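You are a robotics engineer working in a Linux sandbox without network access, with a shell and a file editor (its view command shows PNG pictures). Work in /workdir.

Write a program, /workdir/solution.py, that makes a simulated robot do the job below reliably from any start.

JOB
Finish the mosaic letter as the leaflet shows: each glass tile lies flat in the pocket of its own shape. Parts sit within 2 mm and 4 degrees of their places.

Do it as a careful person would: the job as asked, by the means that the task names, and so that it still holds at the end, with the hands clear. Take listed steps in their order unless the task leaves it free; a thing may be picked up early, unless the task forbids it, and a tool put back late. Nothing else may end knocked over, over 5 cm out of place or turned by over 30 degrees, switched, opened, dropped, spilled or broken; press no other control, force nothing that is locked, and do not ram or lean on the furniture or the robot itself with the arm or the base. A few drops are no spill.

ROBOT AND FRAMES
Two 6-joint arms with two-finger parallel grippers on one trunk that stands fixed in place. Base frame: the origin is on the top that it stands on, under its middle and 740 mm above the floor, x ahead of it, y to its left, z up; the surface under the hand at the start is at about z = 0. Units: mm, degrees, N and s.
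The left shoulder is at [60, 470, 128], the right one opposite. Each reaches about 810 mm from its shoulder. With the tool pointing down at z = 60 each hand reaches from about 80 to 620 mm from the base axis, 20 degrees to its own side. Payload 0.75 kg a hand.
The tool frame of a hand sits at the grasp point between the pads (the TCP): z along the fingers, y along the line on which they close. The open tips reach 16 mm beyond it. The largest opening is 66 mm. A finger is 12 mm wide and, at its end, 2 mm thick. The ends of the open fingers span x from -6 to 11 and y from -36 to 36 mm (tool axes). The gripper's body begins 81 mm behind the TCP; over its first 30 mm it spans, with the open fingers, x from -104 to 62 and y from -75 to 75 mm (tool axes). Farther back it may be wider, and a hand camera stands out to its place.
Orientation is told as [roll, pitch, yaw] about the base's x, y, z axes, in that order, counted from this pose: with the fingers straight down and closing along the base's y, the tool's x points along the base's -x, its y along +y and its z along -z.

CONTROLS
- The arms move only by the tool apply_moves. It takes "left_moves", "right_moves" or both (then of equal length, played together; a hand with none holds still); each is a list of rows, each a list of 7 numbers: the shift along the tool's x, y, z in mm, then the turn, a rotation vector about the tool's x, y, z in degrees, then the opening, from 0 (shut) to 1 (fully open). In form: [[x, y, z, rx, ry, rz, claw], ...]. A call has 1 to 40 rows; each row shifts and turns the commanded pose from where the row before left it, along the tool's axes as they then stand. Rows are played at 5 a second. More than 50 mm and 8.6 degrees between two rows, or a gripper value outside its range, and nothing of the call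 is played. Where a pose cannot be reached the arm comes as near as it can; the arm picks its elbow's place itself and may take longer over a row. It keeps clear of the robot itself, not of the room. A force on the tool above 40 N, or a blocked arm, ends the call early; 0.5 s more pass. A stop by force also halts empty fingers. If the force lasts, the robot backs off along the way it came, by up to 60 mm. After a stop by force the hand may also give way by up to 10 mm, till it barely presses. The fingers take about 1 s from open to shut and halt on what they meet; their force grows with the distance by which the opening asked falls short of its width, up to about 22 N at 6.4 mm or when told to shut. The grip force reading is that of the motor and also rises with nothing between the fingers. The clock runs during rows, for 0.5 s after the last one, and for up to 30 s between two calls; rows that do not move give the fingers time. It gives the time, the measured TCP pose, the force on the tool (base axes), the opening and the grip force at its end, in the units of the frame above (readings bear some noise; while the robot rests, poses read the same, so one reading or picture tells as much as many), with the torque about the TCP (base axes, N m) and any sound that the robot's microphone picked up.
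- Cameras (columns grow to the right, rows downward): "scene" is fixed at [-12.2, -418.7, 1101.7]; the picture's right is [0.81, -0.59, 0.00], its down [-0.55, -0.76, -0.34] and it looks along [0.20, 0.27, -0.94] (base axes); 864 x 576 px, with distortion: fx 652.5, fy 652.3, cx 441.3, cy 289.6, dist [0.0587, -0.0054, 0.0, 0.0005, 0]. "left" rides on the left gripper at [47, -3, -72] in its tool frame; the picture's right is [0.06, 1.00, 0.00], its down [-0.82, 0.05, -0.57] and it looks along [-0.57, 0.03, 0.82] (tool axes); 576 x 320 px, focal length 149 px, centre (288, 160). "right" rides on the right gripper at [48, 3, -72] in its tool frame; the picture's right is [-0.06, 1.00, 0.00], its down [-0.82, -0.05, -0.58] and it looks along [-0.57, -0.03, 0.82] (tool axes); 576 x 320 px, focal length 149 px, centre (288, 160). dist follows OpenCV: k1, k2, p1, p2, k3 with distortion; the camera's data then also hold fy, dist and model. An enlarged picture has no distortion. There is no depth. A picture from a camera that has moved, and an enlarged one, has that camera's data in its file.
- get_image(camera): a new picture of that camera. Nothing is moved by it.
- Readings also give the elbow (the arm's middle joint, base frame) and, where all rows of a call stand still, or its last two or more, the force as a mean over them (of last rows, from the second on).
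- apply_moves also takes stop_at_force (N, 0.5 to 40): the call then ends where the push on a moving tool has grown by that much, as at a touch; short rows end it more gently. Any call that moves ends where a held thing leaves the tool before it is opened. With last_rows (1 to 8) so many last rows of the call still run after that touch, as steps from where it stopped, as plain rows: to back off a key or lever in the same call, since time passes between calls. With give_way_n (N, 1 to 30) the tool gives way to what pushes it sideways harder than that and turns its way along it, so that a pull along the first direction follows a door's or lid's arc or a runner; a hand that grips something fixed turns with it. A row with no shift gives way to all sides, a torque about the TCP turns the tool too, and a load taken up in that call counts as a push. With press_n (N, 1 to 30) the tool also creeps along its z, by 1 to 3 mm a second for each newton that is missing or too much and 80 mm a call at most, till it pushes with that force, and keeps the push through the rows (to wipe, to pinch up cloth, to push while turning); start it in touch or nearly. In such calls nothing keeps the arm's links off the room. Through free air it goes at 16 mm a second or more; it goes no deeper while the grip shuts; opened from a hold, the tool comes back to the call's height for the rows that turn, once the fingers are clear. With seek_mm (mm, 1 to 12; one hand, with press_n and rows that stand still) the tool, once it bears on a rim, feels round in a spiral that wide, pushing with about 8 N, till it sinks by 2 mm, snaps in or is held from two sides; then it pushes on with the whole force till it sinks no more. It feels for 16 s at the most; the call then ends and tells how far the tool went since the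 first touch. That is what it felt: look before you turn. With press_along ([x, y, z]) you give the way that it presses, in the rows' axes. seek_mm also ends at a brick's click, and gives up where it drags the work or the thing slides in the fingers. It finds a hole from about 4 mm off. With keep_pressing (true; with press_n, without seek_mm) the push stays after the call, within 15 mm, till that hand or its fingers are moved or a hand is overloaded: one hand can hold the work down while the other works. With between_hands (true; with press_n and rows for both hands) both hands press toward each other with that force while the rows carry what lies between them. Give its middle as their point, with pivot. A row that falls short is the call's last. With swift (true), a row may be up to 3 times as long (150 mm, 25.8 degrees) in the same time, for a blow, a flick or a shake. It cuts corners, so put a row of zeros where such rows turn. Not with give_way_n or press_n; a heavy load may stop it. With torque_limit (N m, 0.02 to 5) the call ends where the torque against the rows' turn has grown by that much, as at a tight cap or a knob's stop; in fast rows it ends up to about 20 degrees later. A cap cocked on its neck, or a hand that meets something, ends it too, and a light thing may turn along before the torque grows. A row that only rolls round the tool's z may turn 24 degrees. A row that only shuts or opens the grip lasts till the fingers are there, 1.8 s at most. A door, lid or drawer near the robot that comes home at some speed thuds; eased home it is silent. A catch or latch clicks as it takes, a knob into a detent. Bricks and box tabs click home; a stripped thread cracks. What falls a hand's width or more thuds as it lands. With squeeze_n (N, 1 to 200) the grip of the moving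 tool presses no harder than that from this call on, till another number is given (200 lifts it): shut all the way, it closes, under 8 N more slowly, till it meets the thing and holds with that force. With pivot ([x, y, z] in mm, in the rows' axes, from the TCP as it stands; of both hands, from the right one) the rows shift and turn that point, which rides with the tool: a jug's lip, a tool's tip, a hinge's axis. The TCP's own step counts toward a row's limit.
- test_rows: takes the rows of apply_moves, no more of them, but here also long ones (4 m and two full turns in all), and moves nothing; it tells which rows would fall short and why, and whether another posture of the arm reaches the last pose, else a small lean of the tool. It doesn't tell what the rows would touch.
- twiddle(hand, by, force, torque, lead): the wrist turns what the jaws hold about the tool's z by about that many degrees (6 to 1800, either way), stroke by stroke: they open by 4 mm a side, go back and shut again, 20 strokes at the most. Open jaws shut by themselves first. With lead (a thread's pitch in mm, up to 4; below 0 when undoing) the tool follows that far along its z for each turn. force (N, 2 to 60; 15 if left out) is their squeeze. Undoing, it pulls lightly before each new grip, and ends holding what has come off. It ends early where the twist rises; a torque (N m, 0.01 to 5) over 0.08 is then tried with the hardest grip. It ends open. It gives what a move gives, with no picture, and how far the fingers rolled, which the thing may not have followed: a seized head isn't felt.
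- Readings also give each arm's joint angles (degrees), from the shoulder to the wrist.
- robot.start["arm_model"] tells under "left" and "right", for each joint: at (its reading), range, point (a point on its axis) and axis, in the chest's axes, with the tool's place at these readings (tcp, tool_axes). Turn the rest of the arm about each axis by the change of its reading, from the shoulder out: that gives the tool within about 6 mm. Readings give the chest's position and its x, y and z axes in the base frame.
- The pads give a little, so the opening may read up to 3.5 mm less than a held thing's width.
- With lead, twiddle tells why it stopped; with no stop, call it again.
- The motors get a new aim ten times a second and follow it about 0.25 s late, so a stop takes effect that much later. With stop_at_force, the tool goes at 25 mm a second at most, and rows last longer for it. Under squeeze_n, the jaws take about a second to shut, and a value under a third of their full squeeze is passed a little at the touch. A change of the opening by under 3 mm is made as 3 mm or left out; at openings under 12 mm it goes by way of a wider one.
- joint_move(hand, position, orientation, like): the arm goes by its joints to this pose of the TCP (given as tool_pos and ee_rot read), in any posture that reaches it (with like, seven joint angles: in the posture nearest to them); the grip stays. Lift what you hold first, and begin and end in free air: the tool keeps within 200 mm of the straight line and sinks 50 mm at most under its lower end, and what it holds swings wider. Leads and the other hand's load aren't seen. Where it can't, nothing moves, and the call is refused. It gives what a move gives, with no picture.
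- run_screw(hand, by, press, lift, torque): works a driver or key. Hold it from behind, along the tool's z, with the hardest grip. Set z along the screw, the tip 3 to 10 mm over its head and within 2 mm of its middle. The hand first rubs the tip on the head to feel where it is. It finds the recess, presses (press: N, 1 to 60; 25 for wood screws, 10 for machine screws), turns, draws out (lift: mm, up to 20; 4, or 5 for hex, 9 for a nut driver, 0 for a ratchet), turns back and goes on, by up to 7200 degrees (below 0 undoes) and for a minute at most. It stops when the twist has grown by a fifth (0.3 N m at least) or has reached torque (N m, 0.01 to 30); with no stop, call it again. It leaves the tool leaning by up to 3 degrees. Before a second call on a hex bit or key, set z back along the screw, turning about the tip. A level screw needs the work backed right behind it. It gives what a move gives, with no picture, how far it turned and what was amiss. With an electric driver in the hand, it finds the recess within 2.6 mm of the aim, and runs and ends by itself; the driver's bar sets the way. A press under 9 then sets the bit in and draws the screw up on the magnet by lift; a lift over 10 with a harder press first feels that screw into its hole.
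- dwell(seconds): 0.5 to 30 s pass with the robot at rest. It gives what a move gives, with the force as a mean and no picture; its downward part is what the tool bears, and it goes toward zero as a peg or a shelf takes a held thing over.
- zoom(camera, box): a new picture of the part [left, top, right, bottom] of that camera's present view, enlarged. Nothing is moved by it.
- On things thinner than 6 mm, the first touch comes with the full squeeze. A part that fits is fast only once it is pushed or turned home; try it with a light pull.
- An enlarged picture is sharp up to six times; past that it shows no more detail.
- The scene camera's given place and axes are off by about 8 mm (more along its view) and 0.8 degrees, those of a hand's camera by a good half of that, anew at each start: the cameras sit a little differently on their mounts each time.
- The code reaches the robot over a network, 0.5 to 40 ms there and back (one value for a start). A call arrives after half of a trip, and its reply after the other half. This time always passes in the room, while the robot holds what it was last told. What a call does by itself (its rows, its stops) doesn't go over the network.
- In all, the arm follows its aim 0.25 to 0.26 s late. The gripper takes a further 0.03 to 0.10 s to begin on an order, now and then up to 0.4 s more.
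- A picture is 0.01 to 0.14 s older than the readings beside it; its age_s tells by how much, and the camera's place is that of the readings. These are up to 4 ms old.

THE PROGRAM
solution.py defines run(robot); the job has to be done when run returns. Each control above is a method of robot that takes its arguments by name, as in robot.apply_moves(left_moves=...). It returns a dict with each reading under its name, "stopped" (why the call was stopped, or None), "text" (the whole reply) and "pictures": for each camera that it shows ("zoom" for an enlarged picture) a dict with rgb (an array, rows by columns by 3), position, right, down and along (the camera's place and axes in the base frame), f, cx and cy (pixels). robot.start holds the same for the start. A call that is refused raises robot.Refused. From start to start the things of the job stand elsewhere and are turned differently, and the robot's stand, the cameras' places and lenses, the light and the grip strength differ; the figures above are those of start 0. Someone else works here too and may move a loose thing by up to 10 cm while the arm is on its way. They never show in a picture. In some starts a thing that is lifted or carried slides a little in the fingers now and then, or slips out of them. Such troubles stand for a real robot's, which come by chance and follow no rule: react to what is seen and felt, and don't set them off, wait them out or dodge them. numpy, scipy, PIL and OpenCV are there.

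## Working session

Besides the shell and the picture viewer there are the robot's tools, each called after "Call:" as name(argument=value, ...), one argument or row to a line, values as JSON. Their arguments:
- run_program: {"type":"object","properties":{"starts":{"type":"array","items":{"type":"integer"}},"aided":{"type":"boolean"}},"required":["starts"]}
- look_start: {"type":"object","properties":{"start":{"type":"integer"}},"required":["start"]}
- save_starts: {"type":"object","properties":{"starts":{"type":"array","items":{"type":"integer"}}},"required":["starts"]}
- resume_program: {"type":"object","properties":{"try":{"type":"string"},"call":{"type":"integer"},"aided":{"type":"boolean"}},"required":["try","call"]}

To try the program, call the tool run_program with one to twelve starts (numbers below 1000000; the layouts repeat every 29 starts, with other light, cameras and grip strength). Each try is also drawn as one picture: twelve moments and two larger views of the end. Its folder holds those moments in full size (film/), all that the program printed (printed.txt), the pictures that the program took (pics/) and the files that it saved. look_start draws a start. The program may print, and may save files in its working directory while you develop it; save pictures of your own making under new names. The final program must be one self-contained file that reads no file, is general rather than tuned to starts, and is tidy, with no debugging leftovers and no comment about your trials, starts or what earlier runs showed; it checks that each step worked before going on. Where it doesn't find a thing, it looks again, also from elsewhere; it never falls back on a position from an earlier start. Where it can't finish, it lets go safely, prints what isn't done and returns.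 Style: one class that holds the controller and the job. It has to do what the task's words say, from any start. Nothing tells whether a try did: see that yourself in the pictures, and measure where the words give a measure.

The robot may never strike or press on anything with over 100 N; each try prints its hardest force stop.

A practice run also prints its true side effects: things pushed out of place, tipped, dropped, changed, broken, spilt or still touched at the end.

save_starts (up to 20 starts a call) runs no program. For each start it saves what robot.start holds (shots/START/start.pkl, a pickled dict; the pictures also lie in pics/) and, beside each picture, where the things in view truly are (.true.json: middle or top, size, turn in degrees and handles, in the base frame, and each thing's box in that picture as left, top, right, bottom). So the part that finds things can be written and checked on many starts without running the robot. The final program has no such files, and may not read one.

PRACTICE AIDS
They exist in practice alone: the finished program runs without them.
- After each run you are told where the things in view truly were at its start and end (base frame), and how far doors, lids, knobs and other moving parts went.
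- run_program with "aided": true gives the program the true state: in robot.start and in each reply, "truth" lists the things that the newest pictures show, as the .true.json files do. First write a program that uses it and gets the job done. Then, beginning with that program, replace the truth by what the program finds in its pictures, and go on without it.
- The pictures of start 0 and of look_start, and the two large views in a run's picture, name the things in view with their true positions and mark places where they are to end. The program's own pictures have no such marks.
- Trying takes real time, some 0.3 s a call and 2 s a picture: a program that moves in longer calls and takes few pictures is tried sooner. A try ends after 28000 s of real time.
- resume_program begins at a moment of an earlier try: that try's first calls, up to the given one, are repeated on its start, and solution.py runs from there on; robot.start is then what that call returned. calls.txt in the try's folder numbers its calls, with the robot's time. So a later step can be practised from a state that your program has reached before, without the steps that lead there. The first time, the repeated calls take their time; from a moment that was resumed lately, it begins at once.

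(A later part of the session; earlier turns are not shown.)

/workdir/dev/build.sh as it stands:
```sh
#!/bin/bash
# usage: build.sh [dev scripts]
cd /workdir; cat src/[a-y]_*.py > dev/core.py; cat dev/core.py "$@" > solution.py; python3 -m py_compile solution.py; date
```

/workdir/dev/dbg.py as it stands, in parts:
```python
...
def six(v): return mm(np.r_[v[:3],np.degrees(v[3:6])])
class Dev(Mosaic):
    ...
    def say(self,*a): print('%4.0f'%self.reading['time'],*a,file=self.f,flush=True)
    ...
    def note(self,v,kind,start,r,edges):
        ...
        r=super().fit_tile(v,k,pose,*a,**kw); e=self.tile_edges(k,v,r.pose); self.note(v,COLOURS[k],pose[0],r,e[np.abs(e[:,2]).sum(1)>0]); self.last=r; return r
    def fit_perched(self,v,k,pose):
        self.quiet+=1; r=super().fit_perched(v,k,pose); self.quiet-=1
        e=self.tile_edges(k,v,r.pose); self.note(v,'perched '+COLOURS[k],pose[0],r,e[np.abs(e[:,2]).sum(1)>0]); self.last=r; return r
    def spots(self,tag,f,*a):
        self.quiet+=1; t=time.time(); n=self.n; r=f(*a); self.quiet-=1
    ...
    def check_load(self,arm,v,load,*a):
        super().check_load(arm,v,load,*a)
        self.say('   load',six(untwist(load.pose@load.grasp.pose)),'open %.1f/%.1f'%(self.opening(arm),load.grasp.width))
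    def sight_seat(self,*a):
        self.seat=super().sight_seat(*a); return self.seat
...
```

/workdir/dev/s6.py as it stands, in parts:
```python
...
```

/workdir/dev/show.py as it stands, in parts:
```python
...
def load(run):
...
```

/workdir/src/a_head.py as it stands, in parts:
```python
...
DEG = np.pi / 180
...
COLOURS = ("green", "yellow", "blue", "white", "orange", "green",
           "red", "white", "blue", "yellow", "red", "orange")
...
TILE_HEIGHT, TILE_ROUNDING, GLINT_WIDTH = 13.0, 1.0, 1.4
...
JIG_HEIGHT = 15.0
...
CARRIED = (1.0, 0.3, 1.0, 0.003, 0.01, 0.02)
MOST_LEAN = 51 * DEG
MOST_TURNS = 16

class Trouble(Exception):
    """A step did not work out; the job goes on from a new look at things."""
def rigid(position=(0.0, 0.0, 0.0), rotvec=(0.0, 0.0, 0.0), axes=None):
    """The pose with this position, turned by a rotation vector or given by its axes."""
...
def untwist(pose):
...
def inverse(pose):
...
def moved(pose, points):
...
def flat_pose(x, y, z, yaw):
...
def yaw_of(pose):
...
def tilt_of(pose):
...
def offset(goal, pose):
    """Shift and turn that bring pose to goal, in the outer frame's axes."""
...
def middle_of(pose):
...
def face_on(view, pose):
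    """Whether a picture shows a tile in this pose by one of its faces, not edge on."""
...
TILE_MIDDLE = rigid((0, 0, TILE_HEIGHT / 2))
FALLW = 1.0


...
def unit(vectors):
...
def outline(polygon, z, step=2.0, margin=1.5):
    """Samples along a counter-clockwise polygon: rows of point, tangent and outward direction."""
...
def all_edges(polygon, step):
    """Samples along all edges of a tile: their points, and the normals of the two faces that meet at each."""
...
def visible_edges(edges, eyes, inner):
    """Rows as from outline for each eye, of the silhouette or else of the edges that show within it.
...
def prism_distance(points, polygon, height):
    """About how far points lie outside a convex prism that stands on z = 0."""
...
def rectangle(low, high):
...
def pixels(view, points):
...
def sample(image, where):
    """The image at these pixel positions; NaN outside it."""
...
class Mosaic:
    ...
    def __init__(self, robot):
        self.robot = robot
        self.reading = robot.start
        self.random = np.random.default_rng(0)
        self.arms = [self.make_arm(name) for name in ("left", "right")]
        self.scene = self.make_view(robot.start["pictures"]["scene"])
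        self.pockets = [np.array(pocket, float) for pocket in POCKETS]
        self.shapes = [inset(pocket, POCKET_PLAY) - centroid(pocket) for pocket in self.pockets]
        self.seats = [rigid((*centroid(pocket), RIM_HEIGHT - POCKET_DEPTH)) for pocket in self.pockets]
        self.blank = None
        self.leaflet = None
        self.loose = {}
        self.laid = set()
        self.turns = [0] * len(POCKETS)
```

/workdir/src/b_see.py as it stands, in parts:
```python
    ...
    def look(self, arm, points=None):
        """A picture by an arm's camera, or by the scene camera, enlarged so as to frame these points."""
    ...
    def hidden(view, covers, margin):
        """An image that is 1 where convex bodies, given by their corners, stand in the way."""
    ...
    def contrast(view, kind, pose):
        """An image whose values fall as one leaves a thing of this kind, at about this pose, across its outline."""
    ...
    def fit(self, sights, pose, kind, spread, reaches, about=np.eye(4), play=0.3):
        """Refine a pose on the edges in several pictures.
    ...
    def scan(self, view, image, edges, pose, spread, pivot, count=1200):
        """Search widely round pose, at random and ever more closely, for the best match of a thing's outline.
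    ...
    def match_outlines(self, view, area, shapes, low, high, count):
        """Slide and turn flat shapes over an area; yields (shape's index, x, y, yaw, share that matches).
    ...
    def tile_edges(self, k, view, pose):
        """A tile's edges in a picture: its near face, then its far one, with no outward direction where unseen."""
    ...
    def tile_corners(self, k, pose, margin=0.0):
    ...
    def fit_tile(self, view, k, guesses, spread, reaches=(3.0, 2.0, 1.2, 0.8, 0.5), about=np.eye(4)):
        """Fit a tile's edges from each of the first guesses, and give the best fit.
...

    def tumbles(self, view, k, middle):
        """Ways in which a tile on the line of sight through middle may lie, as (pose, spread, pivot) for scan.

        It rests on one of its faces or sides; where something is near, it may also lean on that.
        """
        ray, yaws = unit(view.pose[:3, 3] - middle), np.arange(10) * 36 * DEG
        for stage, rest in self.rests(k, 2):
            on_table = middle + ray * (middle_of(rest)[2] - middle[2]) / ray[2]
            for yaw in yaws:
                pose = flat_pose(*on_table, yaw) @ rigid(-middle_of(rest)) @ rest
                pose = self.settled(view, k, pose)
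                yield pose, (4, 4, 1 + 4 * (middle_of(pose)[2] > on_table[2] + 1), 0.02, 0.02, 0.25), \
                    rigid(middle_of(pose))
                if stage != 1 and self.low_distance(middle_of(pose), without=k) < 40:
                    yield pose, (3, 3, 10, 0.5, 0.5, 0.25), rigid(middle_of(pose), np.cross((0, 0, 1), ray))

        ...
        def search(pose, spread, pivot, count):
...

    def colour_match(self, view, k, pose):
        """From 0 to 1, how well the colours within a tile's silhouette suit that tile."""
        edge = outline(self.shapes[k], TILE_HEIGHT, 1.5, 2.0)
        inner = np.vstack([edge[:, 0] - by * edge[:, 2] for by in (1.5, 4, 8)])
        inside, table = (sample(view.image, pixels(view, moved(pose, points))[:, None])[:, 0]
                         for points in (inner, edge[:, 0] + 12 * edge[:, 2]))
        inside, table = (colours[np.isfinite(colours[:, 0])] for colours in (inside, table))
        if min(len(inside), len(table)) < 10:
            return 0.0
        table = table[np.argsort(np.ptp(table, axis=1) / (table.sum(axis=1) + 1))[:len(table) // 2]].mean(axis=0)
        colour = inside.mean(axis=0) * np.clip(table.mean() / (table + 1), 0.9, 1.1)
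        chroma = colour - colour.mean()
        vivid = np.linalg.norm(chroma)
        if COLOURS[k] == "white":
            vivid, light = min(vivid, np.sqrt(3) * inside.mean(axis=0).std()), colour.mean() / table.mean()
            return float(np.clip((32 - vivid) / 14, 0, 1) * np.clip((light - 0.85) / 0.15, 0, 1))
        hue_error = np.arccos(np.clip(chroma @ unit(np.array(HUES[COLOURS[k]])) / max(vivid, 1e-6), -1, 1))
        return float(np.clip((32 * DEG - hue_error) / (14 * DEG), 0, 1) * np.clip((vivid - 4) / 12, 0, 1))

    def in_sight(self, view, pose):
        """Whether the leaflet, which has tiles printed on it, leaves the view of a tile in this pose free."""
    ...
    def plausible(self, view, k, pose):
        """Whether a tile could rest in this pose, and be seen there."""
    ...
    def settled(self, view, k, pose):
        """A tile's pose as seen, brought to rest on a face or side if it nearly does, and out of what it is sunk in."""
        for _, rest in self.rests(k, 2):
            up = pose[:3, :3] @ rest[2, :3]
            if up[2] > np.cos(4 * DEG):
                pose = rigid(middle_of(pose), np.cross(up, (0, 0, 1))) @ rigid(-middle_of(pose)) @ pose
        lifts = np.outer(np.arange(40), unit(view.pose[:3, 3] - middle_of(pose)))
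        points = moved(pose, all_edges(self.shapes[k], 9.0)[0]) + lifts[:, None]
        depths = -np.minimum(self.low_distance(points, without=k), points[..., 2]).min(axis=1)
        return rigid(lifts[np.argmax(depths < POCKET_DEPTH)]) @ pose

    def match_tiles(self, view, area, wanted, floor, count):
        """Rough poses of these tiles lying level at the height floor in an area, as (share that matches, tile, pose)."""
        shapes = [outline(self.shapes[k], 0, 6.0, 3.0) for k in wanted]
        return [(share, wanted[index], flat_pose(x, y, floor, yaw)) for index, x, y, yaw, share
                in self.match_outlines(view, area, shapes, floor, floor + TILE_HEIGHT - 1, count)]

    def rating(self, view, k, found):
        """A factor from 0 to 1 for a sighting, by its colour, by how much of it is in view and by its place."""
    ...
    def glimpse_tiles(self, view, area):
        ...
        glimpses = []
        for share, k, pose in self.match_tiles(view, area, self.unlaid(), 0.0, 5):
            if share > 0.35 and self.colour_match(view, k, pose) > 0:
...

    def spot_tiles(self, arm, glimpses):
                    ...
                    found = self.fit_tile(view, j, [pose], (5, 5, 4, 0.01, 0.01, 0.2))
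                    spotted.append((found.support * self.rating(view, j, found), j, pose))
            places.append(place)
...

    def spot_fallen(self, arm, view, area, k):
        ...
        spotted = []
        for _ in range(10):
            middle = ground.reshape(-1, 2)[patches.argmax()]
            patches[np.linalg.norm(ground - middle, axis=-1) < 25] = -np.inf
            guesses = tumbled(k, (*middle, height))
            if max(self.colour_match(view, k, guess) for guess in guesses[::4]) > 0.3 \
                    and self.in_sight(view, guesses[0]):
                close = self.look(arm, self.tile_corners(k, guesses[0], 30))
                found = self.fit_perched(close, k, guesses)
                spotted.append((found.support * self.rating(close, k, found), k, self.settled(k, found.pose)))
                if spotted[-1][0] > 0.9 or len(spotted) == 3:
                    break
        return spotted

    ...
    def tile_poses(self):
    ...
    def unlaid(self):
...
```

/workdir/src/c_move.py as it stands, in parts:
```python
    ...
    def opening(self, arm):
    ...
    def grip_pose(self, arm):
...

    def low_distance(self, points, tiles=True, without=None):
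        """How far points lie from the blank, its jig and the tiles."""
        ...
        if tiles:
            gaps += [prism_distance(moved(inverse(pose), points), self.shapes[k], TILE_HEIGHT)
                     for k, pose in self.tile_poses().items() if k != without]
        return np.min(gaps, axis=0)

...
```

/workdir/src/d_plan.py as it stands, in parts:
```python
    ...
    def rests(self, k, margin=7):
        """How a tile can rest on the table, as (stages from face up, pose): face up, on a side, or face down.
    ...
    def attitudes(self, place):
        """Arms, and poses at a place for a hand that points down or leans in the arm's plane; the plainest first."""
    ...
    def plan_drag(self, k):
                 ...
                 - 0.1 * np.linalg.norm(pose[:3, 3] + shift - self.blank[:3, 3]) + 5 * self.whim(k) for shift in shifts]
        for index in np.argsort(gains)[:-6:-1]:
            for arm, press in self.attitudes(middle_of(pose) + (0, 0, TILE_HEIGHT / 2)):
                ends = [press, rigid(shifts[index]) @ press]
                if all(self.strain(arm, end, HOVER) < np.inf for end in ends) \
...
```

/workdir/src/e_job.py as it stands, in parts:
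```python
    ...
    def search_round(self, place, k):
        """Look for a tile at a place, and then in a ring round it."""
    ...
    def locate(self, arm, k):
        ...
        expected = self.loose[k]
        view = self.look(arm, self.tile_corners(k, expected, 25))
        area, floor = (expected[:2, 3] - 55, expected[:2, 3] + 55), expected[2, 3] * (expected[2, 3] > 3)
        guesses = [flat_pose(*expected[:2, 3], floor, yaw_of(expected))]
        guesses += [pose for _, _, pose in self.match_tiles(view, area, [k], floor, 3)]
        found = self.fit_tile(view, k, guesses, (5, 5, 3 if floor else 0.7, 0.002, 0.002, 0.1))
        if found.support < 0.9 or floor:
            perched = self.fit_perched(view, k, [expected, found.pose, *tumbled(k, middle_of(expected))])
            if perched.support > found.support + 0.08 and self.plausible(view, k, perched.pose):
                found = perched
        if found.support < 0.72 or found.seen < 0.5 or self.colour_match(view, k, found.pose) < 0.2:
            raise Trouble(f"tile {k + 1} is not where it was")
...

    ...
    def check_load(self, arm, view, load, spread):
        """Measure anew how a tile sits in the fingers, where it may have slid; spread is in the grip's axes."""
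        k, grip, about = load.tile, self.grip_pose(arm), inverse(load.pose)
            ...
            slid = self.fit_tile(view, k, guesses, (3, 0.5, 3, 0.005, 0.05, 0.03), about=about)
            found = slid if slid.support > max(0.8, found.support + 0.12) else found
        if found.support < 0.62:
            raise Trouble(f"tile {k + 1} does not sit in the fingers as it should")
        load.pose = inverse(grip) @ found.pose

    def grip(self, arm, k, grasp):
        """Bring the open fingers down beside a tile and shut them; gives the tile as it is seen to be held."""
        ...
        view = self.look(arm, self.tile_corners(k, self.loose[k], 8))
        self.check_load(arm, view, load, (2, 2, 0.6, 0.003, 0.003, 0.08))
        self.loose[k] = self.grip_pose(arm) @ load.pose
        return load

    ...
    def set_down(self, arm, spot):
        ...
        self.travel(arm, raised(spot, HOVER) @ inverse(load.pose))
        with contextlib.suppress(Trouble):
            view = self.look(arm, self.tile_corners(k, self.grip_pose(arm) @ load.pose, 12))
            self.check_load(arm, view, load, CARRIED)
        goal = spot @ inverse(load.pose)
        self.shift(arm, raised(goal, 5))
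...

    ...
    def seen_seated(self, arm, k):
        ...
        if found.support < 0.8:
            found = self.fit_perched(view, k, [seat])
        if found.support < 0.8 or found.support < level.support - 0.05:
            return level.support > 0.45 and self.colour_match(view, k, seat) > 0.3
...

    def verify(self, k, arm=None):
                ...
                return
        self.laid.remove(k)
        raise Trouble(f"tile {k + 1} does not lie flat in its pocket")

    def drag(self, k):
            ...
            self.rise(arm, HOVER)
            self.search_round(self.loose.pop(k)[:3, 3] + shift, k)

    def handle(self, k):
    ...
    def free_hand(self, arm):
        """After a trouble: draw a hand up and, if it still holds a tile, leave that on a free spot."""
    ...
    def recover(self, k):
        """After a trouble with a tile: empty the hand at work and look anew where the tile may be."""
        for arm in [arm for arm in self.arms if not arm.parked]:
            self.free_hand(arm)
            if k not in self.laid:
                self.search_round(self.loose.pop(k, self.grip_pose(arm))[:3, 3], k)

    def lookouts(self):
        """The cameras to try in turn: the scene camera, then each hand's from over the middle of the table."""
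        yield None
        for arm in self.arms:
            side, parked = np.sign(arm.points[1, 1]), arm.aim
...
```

```bash
cd /workdir && python3 - <<'E'
def sub(p,pairs):
    s=open(p).read()
    for a,b in pairs:
        assert s.count(a)==1,(p,a,s.count(a))
        s=s.replace(a,b)
    open(p,'w').write(s)
p='src/b_see.py'; s=open(p).read()
a=s.index("    def tumbles(self"); b=s.index("    def colour_match(self")
new='''    def scan_tile(self, view, k, pose, spread, pivot, count):
        """Search round a pose for a tile's silhouette, in which the shaded sides count as much as the top."""
        image, edges = self.contrast(view, COLOURS[k], pose), all_edges(self.shapes[k], 9.0)
        ring = outline(rectangle((-1, -1), (1, 1)), 0.0, 0.2, 0.1)[:, :1]
        inside, outside = (np.median(np.nan_to_num(sample(image, pixels(view, middle_of(pose) + by * ring))))
                           for by in (5, 42))
        image = np.minimum(image, max((inside + outside) / 2, outside + 15))
        return self.scan(view, image, lambda eyes: visible_edges(edges, eyes, False), pose, spread, pivot, count)

    def fit_any_side(self, view, k, pose, spread, pivot):
        """Fit a tile from whichever side it is seen; spread is about pivot."""
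        edges, mask = all_edges(self.shapes[k], 1.5), self.hidden(view, view.covers, 1.0)

        def shown(inner):
            return lambda pose: visible_edges(edges, moved(inverse(pose), view.pose[:3, 3]), inner)

        pose, fall = self.scan_tile(view, k, pose, np.multiply(spread, 0.5), pivot, 600)
        sights = [(view, self.contrast(view, COLOURS[k], pose), mask, shown(False)),
                  (view, view.image, mask, shown(True))]
        found = self.fit(sights, pose, COLOURS[k], spread, (2.0, 1.2, 0.8, 0.8), inverse(pose) @ pivot, 0.6)
        found.seen = found.in_view.sum() / sum(shown(inner)(found.pose)[:, 2].any(axis=1).sum() for inner in (0, 1))
        # Edges within the silhouette are faint, and some are always missed.
        found.support = found.support ** 0.7
        if face_on(view, found.pose):
            finer = self.fit_tile(view, k, [pose, found.pose], (10, 10, 10, 0.3, 0.3, 0.3), about=TILE_MIDDLE)
            found = max(finer, found, key=lambda fit: fit.support)
        found.fall = fall
        return found

    def tumbles(self, view, k, middle):
        """Ways in which a tile on the line of sight through middle may lie, as (pose, spread, pivot) for a search.

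        It rests on one of its faces or sides; where something is near, it may also lean on that.
        """
        ray = unit(view.pose[:3, 3] - middle)
        for (stage, rest), yaw in itertools.product(self.rests(k, 2), np.arange(10) * 36 * DEG):
            on_table = middle + ray * (middle_of(rest)[2] - middle[2]) / ray[2]
            pose = self.settled(view, k, flat_pose(*on_table, yaw) @ rigid(-middle_of(rest)) @ rest)
            place = middle_of(pose)
            yield pose, (4, 4, 5 if place[2] > on_table[2] + 1 else 1, 0.02, 0.02, 0.25), rigid(place)
            if stage != 1 and self.low_distance(place, without=k) < 40:
                yield pose, LEANING, rigid(place, np.cross((0, 0, 1), ray))

    def fit_tumbled(self, view, k, middle):
        """Fit a tile that lies anyhow about a place."""
        tries = [(*self.scan_tile(view, k, *tumble, 300), *tumble[1:]) for tumble in self.tumbles(view, k, middle)]
        fits = []
        for pose, _, spread, pivot in sorted(tries, key=lambda found: -found[1]):
            if len(fits) < 8 and all(np.linalg.norm(offset(pose, found.pose)[3:]) > 0.2 for found in fits):
                fits.append(self.fit_any_side(view, k, pose, spread, rigid(middle_of(pose), axes=pivot[:3, :3])))
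        most = max(1, *(found.fall for found in fits))
        self.fits = fits
        return max(fits, key=lambda found: found.support + found.fall / most + self.plausible(view, k, found.pose)
                   - 0.03 * tilt_of(found.pose))

'''
open(p,'w').write(s[:a]+new+s[b:])
sub(p,[
("""        edge = outline(self.shapes[k], TILE_HEIGHT, 1.5, 2.0)
        inner =""","""        edge = outline(self.shapes[k], TILE_HEIGHT if face_on(view, pose) else TILE_HEIGHT / 2, 1.5, 2.0)
        inner ="""),
('''        """A tile's pose as seen, brought to rest on a face or side if it nearly does, and out of what it is sunk in."""
        for _, rest in self.rests(k, 2):
            up = pose[:3, :3] @ rest[2, :3]
            if up[2] > np.cos(4 * DEG):
                pose = rigid(middle_of(pose), np.cross(up, (0, 0, 1))) @ rigid(-middle_of(pose)) @ pose
        lifts = np.outer(np.arange(40), unit(view.pose[:3, 3] - middle_of(pose)))
''','''        """A tile's pose as seen, brought to rest where it nearly rests, and drawn out of what it is sunk in."""
        middle = middle_of(pose)
        ray = unit(view.pose[:3, 3] - middle)
        for _, rest in self.rests(k, 2):
            up, floor = pose[:3, :3] @ rest[2, :3], middle[2] - middle_of(rest)[2]
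            if up[2] > np.cos(4 * DEG):
                sink = floor if floor < 6 else floor - JIG_HEIGHT if abs(floor - JIG_HEIGHT) < 5 else 0
                pose = rigid(middle - ray * sink / ray[2], np.cross(up, (0, 0, 1))) @ rigid(-middle) @ pose
        lifts = np.outer(np.arange(40), ray)
'''),
("spotted.append((found.support * self.rating(view, j, found), j, pose))","spotted.append((found.support * self.rating(view, j, found), j, self.settled(view, j, pose)))"),
('''        for _ in range(10):
            middle = ground.reshape(-1, 2)[patches.argmax()]
            patches[np.linalg.norm(ground - middle, axis=-1) < 25] = -np.inf
            guesses = tumbled(k, (*middle, height))
            if max(self.colour_match(view, k, guess) for guess in guesses[::4]) > 0.3 \\
                    and self.in_sight(view, guesses[0]):
                close = self.look(arm, self.tile_corners(k, guesses[0], 30))
                found = self.fit_perched(close, k, guesses)
                spotted.append((found.support * self.rating(close, k, found), k, self.settled(k, found.pose)))
                if spotted[-1][0] > 0.9 or len(spotted) == 3:
                    break
''','''        for _ in range(12):
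            place = ground.reshape(-1, 2)[patches.argmax()]
            patches[np.linalg.norm(ground - place, axis=-1) < 25] = -np.inf
            guesses = [flat_pose(*place, height, yaw) @ rigid(rotvec=(tilt, 0, 0)) @ inverse(TILE_MIDDLE)
                       for tilt in (0, 90 * DEG) for yaw in np.arange(6) * 60 * DEG]
            if max(self.colour_match(view, k, guess) for guess in guesses) > 0.3 and self.in_sight(view, guesses[0]):
                close = self.look(arm, self.tile_corners(k, guesses[0], 30))
                found = self.fit_tumbled(close, k, middle_of(guesses[0]))
                spotted.append((found.support * self.rating(close, k, found), k, self.settled(close, k, found.pose)))
                if spotted[-1][0] > 0.9 or len(spotted) == 4:
                    break
'''),
])
sub('src/a_head.py',[("FALLW = 1.0\n",""),
("MOST_LEAN = 51 * DEG\nMOST_TURNS = 16","# How far a leaning tile may be from level, across and along the line of sight.\nLEANING = (3, 3, 10, 0.5, 0.5, 0.25)\nMOST_LEAN = 51 * DEG\nMOST_TURNS = 30"),
("        self.laid = set()\n","        self.laid = set()\n        self.last_known = {}\n"),
])
sub('src/c_move.py',[
('''            gaps += [prism_distance(moved(inverse(pose), points), self.shapes[k], TILE_HEIGHT)
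                     for k, pose in self.tile_poses().items() if k != without]
''','''            gaps += [self.tile_distance(k, pose, points) for k, pose in self.tile_poses().items() if k != without]
'''),
('''    def low_distance(self''','''    def tile_distance(self, k, pose, points):
        local = moved(inverse(pose @ TILE_MIDDLE), points)
        local[..., 2] = np.abs(local[..., 2])
        return prism_distance(local, self.shapes[k], TILE_HEIGHT / 2)

    def low_distance(self'''),
])
sub('src/d_plan.py',[
('''        for index in np.argsort(gains)[:-6:-1]:
            for arm, press in self.attitudes(middle_of(pose) + (0, 0, TILE_HEIGHT / 2)):
''','''        upright = middle_of(pose) + np.outer(np.arange(0, 40, 0.5), (0, 0, 1))
        top = upright[self.tile_distance(k, pose, upright) < 0.01][-1]
        for index in np.argsort(gains)[:-6:-1]:
            for arm, press in self.attitudes(top):
''')])
sub('src/e_job.py',[
('''        view = self.look(arm, self.tile_corners(k, expected, 25))
        area, floor = (expected[:2, 3] - 55, expected[:2, 3] + 55), expected[2, 3] * (expected[2, 3] > 3)
        guesses = [flat_pose(*expected[:2, 3], floor, yaw_of(expected))]
        guesses += [pose for _, _, pose in self.match_tiles(view, area, [k], floor, 3)]
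        found = self.fit_tile(view, k, guesses, (5, 5, 3 if floor else 0.7, 0.002, 0.002, 0.1))
        if found.support < 0.9 or floor:
            perched = self.fit_perched(view, k, [expected, found.pose, *tumbled(k, middle_of(expected))])
            if perched.support > found.support + 0.08 and self.plausible(view, k, perched.pose):
                found = perched
''','''        middle = middle_of(expected)
        view = self.look(arm, np.vstack([self.tile_corners(k, expected, 25), middle + 25 * np.eye(3)]))
        if tilt_of(expected) < 2 * DEG and expected[2, 3] < 3:
            area = middle[:2] - 55, middle[:2] + 55
            guesses = [flat_pose(*middle[:2], 0, yaw_of(expected))]
            guesses += [pose for _, _, pose in self.match_tiles(view, area, [k], 3)]
            found = self.fit_tile(view, k, guesses, (5, 5, 0.7, 0.002, 0.002, 0.1))
        else:
            found = self.fit_any_side(view, k, expected, (8, 8, 6, 0.12, 0.12, 0.2), rigid(middle))
        if found.support < 0.9:
            tumbled = self.fit_tumbled(view, k, middle)
            if tumbled.support > found.support + 0.08 and self.plausible(view, k, tumbled.pose):
                found = tumbled
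'''),
("self.settled(k, found.pose)","self.settled(view, k, found.pose)"),
('''        """Measure anew how a tile sits in the fingers, where it may have slid; spread is in the grip's axes."""''',
'''        """Measure anew how a tile sits in the fingers, where it may have slid; tells whether it is seen there.

        spread is how far it is expected to have strayed, in the grip's axes.
        """'''),
('''            found = slid if slid.support > max(0.8, found.support + 0.12) else found
        if found.support < 0.62:
            raise Trouble(f"tile {k + 1} does not sit in the fingers as it should")
        load.pose = inverse(grip) @ found.pose
''','''            found = slid if slid.support > max(0.8, found.support + 0.12) else found
        seen = found.support > 0.62 and found.seen > 0.3 and face_on(view, found.pose)
        if seen:
            load.pose = inverse(grip) @ found.pose
        return seen
'''),
('''        self.check_load(arm, view, load, (2, 2, 0.6, 0.003, 0.003, 0.08))
''','''        if not self.check_load(arm, view, load, (2, 2, 0.6, 0.003, 0.003, 0.08)) and tilt_of(self.loose[k]) < 2 * DEG:
            raise Trouble(f"tile {k + 1} is not seen between the fingers")
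'''),
('''        with contextlib.suppress(Trouble):
            view = self.look(arm, self.tile_corners(k, self.grip_pose(arm) @ load.pose, 12))
            self.check_load(arm, view, load, CARRIED)
''','''        self.check_load(arm, self.look(arm, self.tile_corners(k, self.grip_pose(arm) @ load.pose, 12)), load, CARRIED)
'''),
('''            self.check_load(arm, view, load, CARRIED)
            view.covers''','''            if not self.check_load(arm, view, load, CARRIED):
                raise Trouble(f"tile {k + 1} does not sit in the fingers as it should")
            view.covers'''),
('''            found = self.fit_perched(view, k, [seat])
''','''            ray = unit(view.pose[:3, 3] - middle_of(seat))
            found = self.fit_any_side(view, k, seat, LEANING, rigid(middle_of(seat), np.cross((0, 0, 1), ray)))
'''),
('''        self.laid.remove(k)
''','''        self.laid.remove(k)
        self.last_known[k] = self.blank @ self.seats[k]
'''),
('''        for arm in [arm for arm in self.arms if not arm.parked]:
            self.free_hand(arm)
            if k not in self.laid:
                self.search_round(self.loose.pop(k, self.grip_pose(arm))[:3, 3], k)
''','''        for arm in [arm for arm in self.arms if not arm.parked]:
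            if arm.load:
                self.last_known[k] = self.grip_pose(arm)
            self.free_hand(arm)
        if k in self.loose:
            self.last_known[k] = self.loose.pop(k)
        if k in self.last_known:
            self.search_round(self.last_known[k][:3, 3], k)
'''),
("            self.search_round(self.loose.pop(k)[:3, 3] + shift, k)\n","            self.last_known[k] = rigid(shift) @ self.loose.pop(k)\n            self.search_round(self.last_known[k][:3, 3], k)\n"),
])
sub('src/b_see.py',[
('''    def match_tiles(self, view, area, wanted, floor, count):
        """Rough poses of these tiles lying level at the height floor in an area, as (share that matches, tile, pose)."""
''','''    def match_tiles(self, view, area, wanted, count):
        """Rough poses of these tiles lying flat on the table in an area, as (share that matches, tile, pose)."""
'''),
('''flat_pose(x, y, floor, yaw)) for index, x, y, yaw, share
                in self.match_outlines(view, area, shapes, floor, floor + TILE_HEIGHT - 1, count)]''','''flat_pose(x, y, 0, yaw)) for index, x, y, yaw, share
                in self.match_outlines(view, area, shapes, 0, TILE_HEIGHT - 1, count)]'''),
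("self.match_tiles(view, area, self.unlaid(), 0.0, 5)","self.match_tiles(view, area, self.unlaid(), 5)"),
])
sub('dev/dbg.py',[
('''    def fit_perched(self,v,k,pose):
        self.quiet+=1; r=super().fit_perched(v,k,pose); self.quiet-=1
        e=self.tile_edges(k,v,r.pose); self.note(v,'perched '+COLOURS[k],pose[0],r,e[np.abs(e[:,2]).sum(1)>0]); self.last=r; return r
''','''    def any_note(self,v,k,tag,pose,r):
        e=np.vstack([visible_edges(all_edges(self.shapes[k],2.),moved(inverse(r.pose),v.pose[:3,3]),i) for i in (0,1)])
        self.note(v,tag+COLOURS[k],pose,r,e[np.abs(e[:,2]).sum(1)>0]); self.last=r; return r
    def fit_any_side(self,v,k,pose,*a):
        self.quiet+=2; r=super().fit_any_side(v,k,pose,*a); self.quiet-=2; return self.any_note(v,k,'any ',pose,r)
    def fit_tumbled(self,v,k,mid):
        self.quiet+=2; r=super().fit_tumbled(v,k,mid); self.quiet-=2; return self.any_note(v,k,'perched ',rigid(mid-(0,0,6.5)),r)
'''),
('''        super().check_load(arm,v,load,*a)
        self.say('   load',six(untwist(load.pose@load.grasp.pose)),'open %.1f/%.1f'%(self.opening(arm),load.grasp.width))
''','''        r=super().check_load(arm,v,load,*a)
        self.say('   load',r,six(untwist(load.pose@load.grasp.pose)),'open %.1f/%.1f seen %.2f'%(self.opening(arm),load.grasp.width,self.last.seen)); return r
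'''),
])
E
bash dev/build.sh >/dev/null; cd dev; export OMP_NUM_THREADS=1; time python3 u2.py 6; grep -h -B1 ' load ' ../runs/022_*/log.txt | grep -o 'fit #[0-9]* [a-z]* s[0-9.]* n[0-9]*' | awk '{print substr($5,2)}' | sort -n | awk '{a[NR]=$1} END{print NR,a[1],a[int(NR*.01)+1],a[int(NR*.05)],a[int(NR*.5)]}'
```

```text
153 61
start10 0 #64 old 0 97 new 0 0.77 fall 15 tilt 15 [-1. -3. -2.] []
start10 0 #65 old 1 100 new 0 0.87 fall 15 tilt 15 [-1. -3. -4.] []
start10 0 #90 old 0 50 new 1 0.65 fall 22 tilt 87 [-0.  0. -1.] [(0.65, 22, 87), (0.59, 19, 88)]
start10 0 #94 old 0 40 new 1 0.76 fall 25 tilt 83 [-4.  1.  0.] [(0.76, 25, 83), (0.61, 15, 90)]
start10 0 #104 old 0 55 new 1 0.75 fall 26 tilt 82 [-4.  1. -1.] [(0.88, 19, 90), (0.57, 18, 89)]
start12 2 #93 old 0 46 new 1 0.77 fall 18 tilt 89 [-0.  1.  5.] [(0.77, 18, 89), (0.6, 13, 88)]
start12 2 #117 old 0 92 new 0 0.93 fall 15 tilt 159 [-1. -1.  0.] []
start3 1 #79 old 0 63 new 0 0.54 fall 28 tilt 19 [  2.   4. -31.] []
start3 1 #83 old 0 68 new 0 0.54 fall 17 tilt 7 [-8.  2. -1.] []
start3 1 #98 old 0 43 new 0 0.46 fall 26 tilt 109 [-1.  5. 12.] []
start6 3 #104 old 1 96 new 0 0.78 fall 26 tilt 34 [-2. -1. 19.] []
start6 3 #105 old 1 84 new 0 0.75 fall 28 tilt 24 [-7. -1. 15.] []
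wrong support [0.46 0.54 0.54 0.75 0.77 0.78 0.87 0.93]
old 0.6721311475409836 new 0.8688524590163934 time 2.9415994394020957 support good [0.76876072 0.91902717 0.97639008]
192 51 53 59 78
real	1m31.373s
user	2m57.911s
sys	0m1.730s
```

```bash
cd /workdir && cat > dev/ed.py <<'E'
def sub(p,pairs):
    p='/workdir/'+p; s=open(p).read()
    for a,b in pairs:
        assert s.count(a)==1,(p,a,s.count(a))
        s=s.replace(a,b)
    open(p,'w').write(s)
E
cd dev; python3 - <<'E'
from ed import sub
sub('src/b_see.py',[
('''        # Edges within the silhouette are faint, and some are always missed.
        found.support = found.support ** 0.7
        if face_on''','''        if face_on'''),
('''            found = max(finer, found, key=lambda fit: fit.support)
''','''            found = max(finer, found, key=lambda fit: fit.support)
        else:
            # Edges within the silhouette are faint, and some are always missed.
            found.support **= 0.7
'''),
("if len(fits) < 8 and","if len(fits) < 12 and"),
("self.scan_tile(view, k, *tumble, 300)","self.scan_tile(view, k, *tumble, 400)"),
])
E
cd ..; bash dev/build.sh >/dev/null; cd dev; export OMP_NUM_THREADS=1; time python3 u2.py 6
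```

```text
153 61
start10 0 #90 old 0 50 new 0 0.80 fall 19 tilt 79 [-3.  3. -1.] [(0.67, 21, 87), (0.57, 19, 88)]
start10 0 #94 old 0 40 new 1 0.72 fall 25 tilt 83 [-4. -0.  3.] [(0.72, 25, 83), (0.43, 20, 85)]
start10 0 #95 old 0 40 new 1 0.72 fall 20 tilt 83 [-6. -2. -1.] [(0.55, 14, 97), (0.44, 17, 89)]
start10 0 #104 old 0 55 new 1 0.72 fall 25 tilt 82 [-5. -2.  0.] [(0.88, 15, 90), (0.56, 18, 90)]
start12 2 #81 old 0 47 new 0 0.82 fall 16 tilt 88 [-4.  5. 11.] [(0.76, 13, 88), (0.76, 12, 92)]
start3 1 #79 old 0 63 new 0 0.63 fall 23 tilt 69 [-1.  3. 20.] []
start3 1 #83 old 0 68 new 0 0.69 fall 16 tilt 121 [-2.  1. 11.] []
start3 1 #98 old 0 43 new 0 0.74 fall 28 tilt 90 [ 1.  8. 28.] [(1.0, 16, 173)]
start6 2 #93 old 1 98 new 1 0.79 fall 24 tilt 89 [ 2. -1.  5.] [(0.79, 24, 89), (0.54, 13, 89)]
start6 3 #104 old 1 96 new 0 0.82 fall 26 tilt 19 [-1. -1.  2.] []
start6 3 #105 old 1 84 new 0 0.62 fall 28 tilt 26 [-7. -0. 14.] [(0.74, 23, 7)]
wrong support [0.62 0.63 0.69 0.74 0.8  0.82 0.82]
old 0.6721311475409836 new 0.8852459016393442 time 3.804023387002163 support good [0.76466009 0.92135577 0.97656713]
real	1m58.418s
user	3m49.976s
sys	0m2.268s
```

```bash
cd /workdir && for r in 3 19 6; do echo "== $r"; grep -n -B4 "no clear way" runs/023_start$r/log.txt | cut -c1-150 | head -40; done
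```

```text
== 3
93- 217   search [348 105]
94- 223   spot #73-73 glimpse 11:0.66(210,-22) 1:0.61(207,-23) 1s
95- 223   spot #75-77 FALLEN 1:0.83(321,170,42,t179) 1:0.39(298,94,29,t94) 1:0.69(212,-26,22,t148) 9s
96- 223 PLAN 1 yellow [321 170 42] left lean 49 stage 1 tilt 179 cost 0.4 -> [325 255] (6s; real 374)
97: 223 TROUBLE no clear way for the left arm
--
109- 259   search [321 90]
110- 267   spot #94-94 glimpse 4:0.68(211,-23) 11:0.64(210,-22) 1s
111- 267   spot #96-96 FALLEN 1:0.90(321,170,43,t179) 3s
112- 267 PLAN 1 yellow [321 170 43] left lean 49 stage 1 tilt 179 cost 0.4 -> [340 270] (4s; real 455)
113: 267 TROUBLE no clear way for the left arm
--
125- 301   search [321 90]
126- 309   spot #113-113 glimpse 4:0.68(212,-23) 11:0.66(210,-22) 1:0.63(207,-18) 1s
127- 309   spot #115-117 FALLEN 1:0.89(321,170,45,t177) 1:0.67(213,-6,20,t19) 1:0.34(299,93,30,t90) 11s
128- 309 PLAN 1 yellow [321 170 45] right lean 46 stage 1 tilt 177 cost 0.4 -> [280 -105] (4s; real 540)
129: 309 TROUBLE no clear way to park the left arm
--
141- 346   search [321 90]
142- 353   spot #134-134 glimpse 4:0.69(212,-23) 11:0.65(210,-22) 1:0.61(206,-18) 1s
143- 353   spot #136-138 FALLEN 1:0.89(321,170,43,t179) 1:0.68(213,-6,20,t19) 1:0.39(295,95,38,t90) 7s
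144- 353 PLAN 1 yellow [321 170 43] right lean 49 stage 1 tilt 179 cost 0.4 -> [295 -135] (3s; real 627)
145: 353 TROUBLE no clear way to park the left arm
--
157- 388   search [321 90]
158- 394   spot #155-155 glimpse 4:0.68(212,-23) 11:0.65(210,-22) 1:0.61(206,-18) 1s
159- 394   spot #157-159 FALLEN 1:0.87(321,170,46,t178) 1:0.67(213,-9,19,t23) 1:0.44(302,94,37,t94) 7s
160- 394 PLAN 1 yellow [321 170 46] right lean 46 stage 1 tilt 178 cost 0.4 -> [370 -150] (3s; real 699)
161: 394 TROUBLE no clear way to park the left arm
== 19
123- 235   search [264 -133]
124- 239   spot #65-65 glimpse 11:0.65(253,-123) 1s
125- 239   spot #67-67 FALLEN 2:1.00(305,-196,15,t177) 2s
126- 239 PLAN 2 blue [305 -196 15] right lean 46 stage 1 tilt 177 cost 0.0 -> [310 -195] (4s; real 356)
127: 239 TROUBLE no clear way for the right arm
--
129- 249   search [305 -196]
130- 250   spot #68-68 glimpse 11:0.94(425,-307) 2:0.64(307,-195) 4:0.60(426,-307) 11:0.60(253,-119) 1s
131- 250   spot #71-71 FALLEN 2:1.00(306,-195,13,t178) 2s
132- 250 PLAN 2 blue [306 -195 13] right lean 47 stage 1 tilt 178 cost 0.0 -> [280 -195] (5s; real 375)
133: 250 TROUBLE no clear way for the right arm
--
301- 592   search [381 157]
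302- 596   spot #120-120 glimpse 10:0.94(423,280) 11:0.64(425,280) 0s
303- 596   spot #121-121 FALLEN 5:1.00(381,160,12,t177) 1s
304- 596 PLAN 5 green [381 160 12] left lean 50 stage 1 tilt 177 cost 0.7 -> [340 150] (5s; real 796)
305: 596 TROUBLE no clear way for the left arm
--
333- 655   search [381 155]
334- 659   spot #130-130 glimpse 10:0.94(423,281) 11:0.61(426,281) 0s
335- 659   spot #131-131 FALLEN 5:1.00(381,159,11,t176) 1s
336- 659 PLAN 5 green [381 159 11] left lean 50 stage 1 tilt 176 cost 0.7 -> [280 195] (6s; real 871)
337: 659 TROUBLE no clear way for the left arm
--
339- 670   search [381 159]
340- 671   spot #132-132 glimpse 10:0.94(423,281) 11:0.63(425,280) 6:0.62(425,282) 0s
341- 671   spot #133-133 FALLEN 5:1.00(381,159,12,t176) 1s
342- 671 PLAN 5 green [381 159 12] left lean 50 stage 1 tilt 176 cost 0.7 -> [340 165] (4s; real 886)
343: 671 TROUBLE no clear way for the left arm
--
348- 682 PLAN 5 green [381 159 12] left lean 35 stage 1 tilt 165 cost 6.9 -> [325 180] (5s; real 901)
349- 688    fit #136 green s0.51 n39 z 12.0 tilt 0.0 d [2.1 -7.2 -0.2 -0.0 0.0 -52.8]
350- 688    fit #136 perched green s1.00 n86 z 12.7 tilt 178.2 d [0.5 0.2 -0.4 -8.1 -14.0 -0.6]
351- 688 PLAN 5 green [381 158 13] left lean 49 stage 1 tilt 178 cost 0.7 -> [205 195] (11s; real 917)
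352: 688 TROUBLE no clear way for the left arm
--
354- 699   search [381 158]
355- 701   spot #137-137 glimpse 10:0.94(423,281) 11:0.64(425,280) 6:0.61(424,282) 0s
356- 701   spot #138-138 FALLEN 5:1.00(381,159,12,t177) 1s
357- 701 PLAN 5 green [381 159 12] left lean 49 stage 1 tilt 177 cost 0.7 -> [250 210] (5s; real 931)
== 6
83- 206    load [0.9 0.0 -0.6 -0.1 0.6 0.0] open 39.7/40.6
84- 208    steer [-1.1 -1.4 -0.9 -0.2 0.1 0.0] -> 0 True 0.7 
85- 209    lower [0.3 1.7 2.7 0.2 0.1 0.1] F [-7.9, 4.6, 6.5]
86- 213 PLAN 0 green [445 242 13] left lean 48 stage 1 tilt 180 cost 0.0 -> [445 240] (5s; real 326)
87: 213 TROUBLE no clear way for the left arm
```

```bash
cd /workdir/dev && python3 - <<'E'
import pickle,numpy as np
R=pickle.load(open('u2.pkl','rb'))
print('any',np.mean([any(g[0] for g in r[11]) for r in R]))
for w in (0,.2,.3,.5,.7,1,1.5):
    ok=[];ws=[]
    for r in R:
        most=max(1,*[g[2] for g in r[11]]); b=max(r[11],key=lambda g:g[1]+w*g[2]/most-.03*np.radians(g[3])); ok.append(b[0]); 
        if not b[0]: ws.append(b[1])
    print(w,np.mean(ok).round(3),sorted(ws))
E
```

```text
any 0.9508196721311475
0 0.902 [0.63, 0.69, 0.79, 0.8, 0.82, 0.92]
0.2 0.902 [0.63, 0.69, 0.79, 0.8, 0.82, 0.92]
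0.3 0.885 [0.63, 0.69, 0.79, 0.8, 0.82, 0.82, 0.92]
0.5 0.869 [0.63, 0.69, 0.79, 0.8, 0.82, 0.82, 0.83, 0.92]
0.7 0.869 [0.53, 0.69, 0.69, 0.74, 0.8, 0.82, 0.82, 0.83]
1 0.852 [0.53, 0.56, 0.69, 0.69, 0.74, 0.8, 0.82, 0.82, 0.83]
1.5 0.869 [0.47, 0.53, 0.56, 0.69, 0.74, 0.82, 0.82, 0.83]
```

```bash
cd /workdir/dev && python3 - <<'E'
from ed import sub
sub('src/b_see.py',[
("        found.fall = fall\n",""),
("        pose, fall = self.scan_tile(view, k, pose, np.multiply(spread, 0.5), pivot, 600)\n","        pose = self.scan_tile(view, k, pose, np.multiply(spread, 0.5), pivot, 600)[0]\n"),
('''        most = max(1, *(found.fall for found in fits))
        self.fits = fits
        return max(fits, key=lambda found: found.support + found.fall / most + self.plausible(view, k, found.pose)
                   - 0.03 * tilt_of(found.pose))
''','''        return max(fits, key=lambda fit: fit.support + self.plausible(view, k, fit.pose) - 0.03 * tilt_of(fit.pose))
'''),
])
E
cd ..; bash dev/build.sh dev/dbg.py dev/s6.py; python3 -m pyflakes dev/core.py 2>&1 | head
```

```text
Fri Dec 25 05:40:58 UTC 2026
python3.13: No module named pyflakes
```

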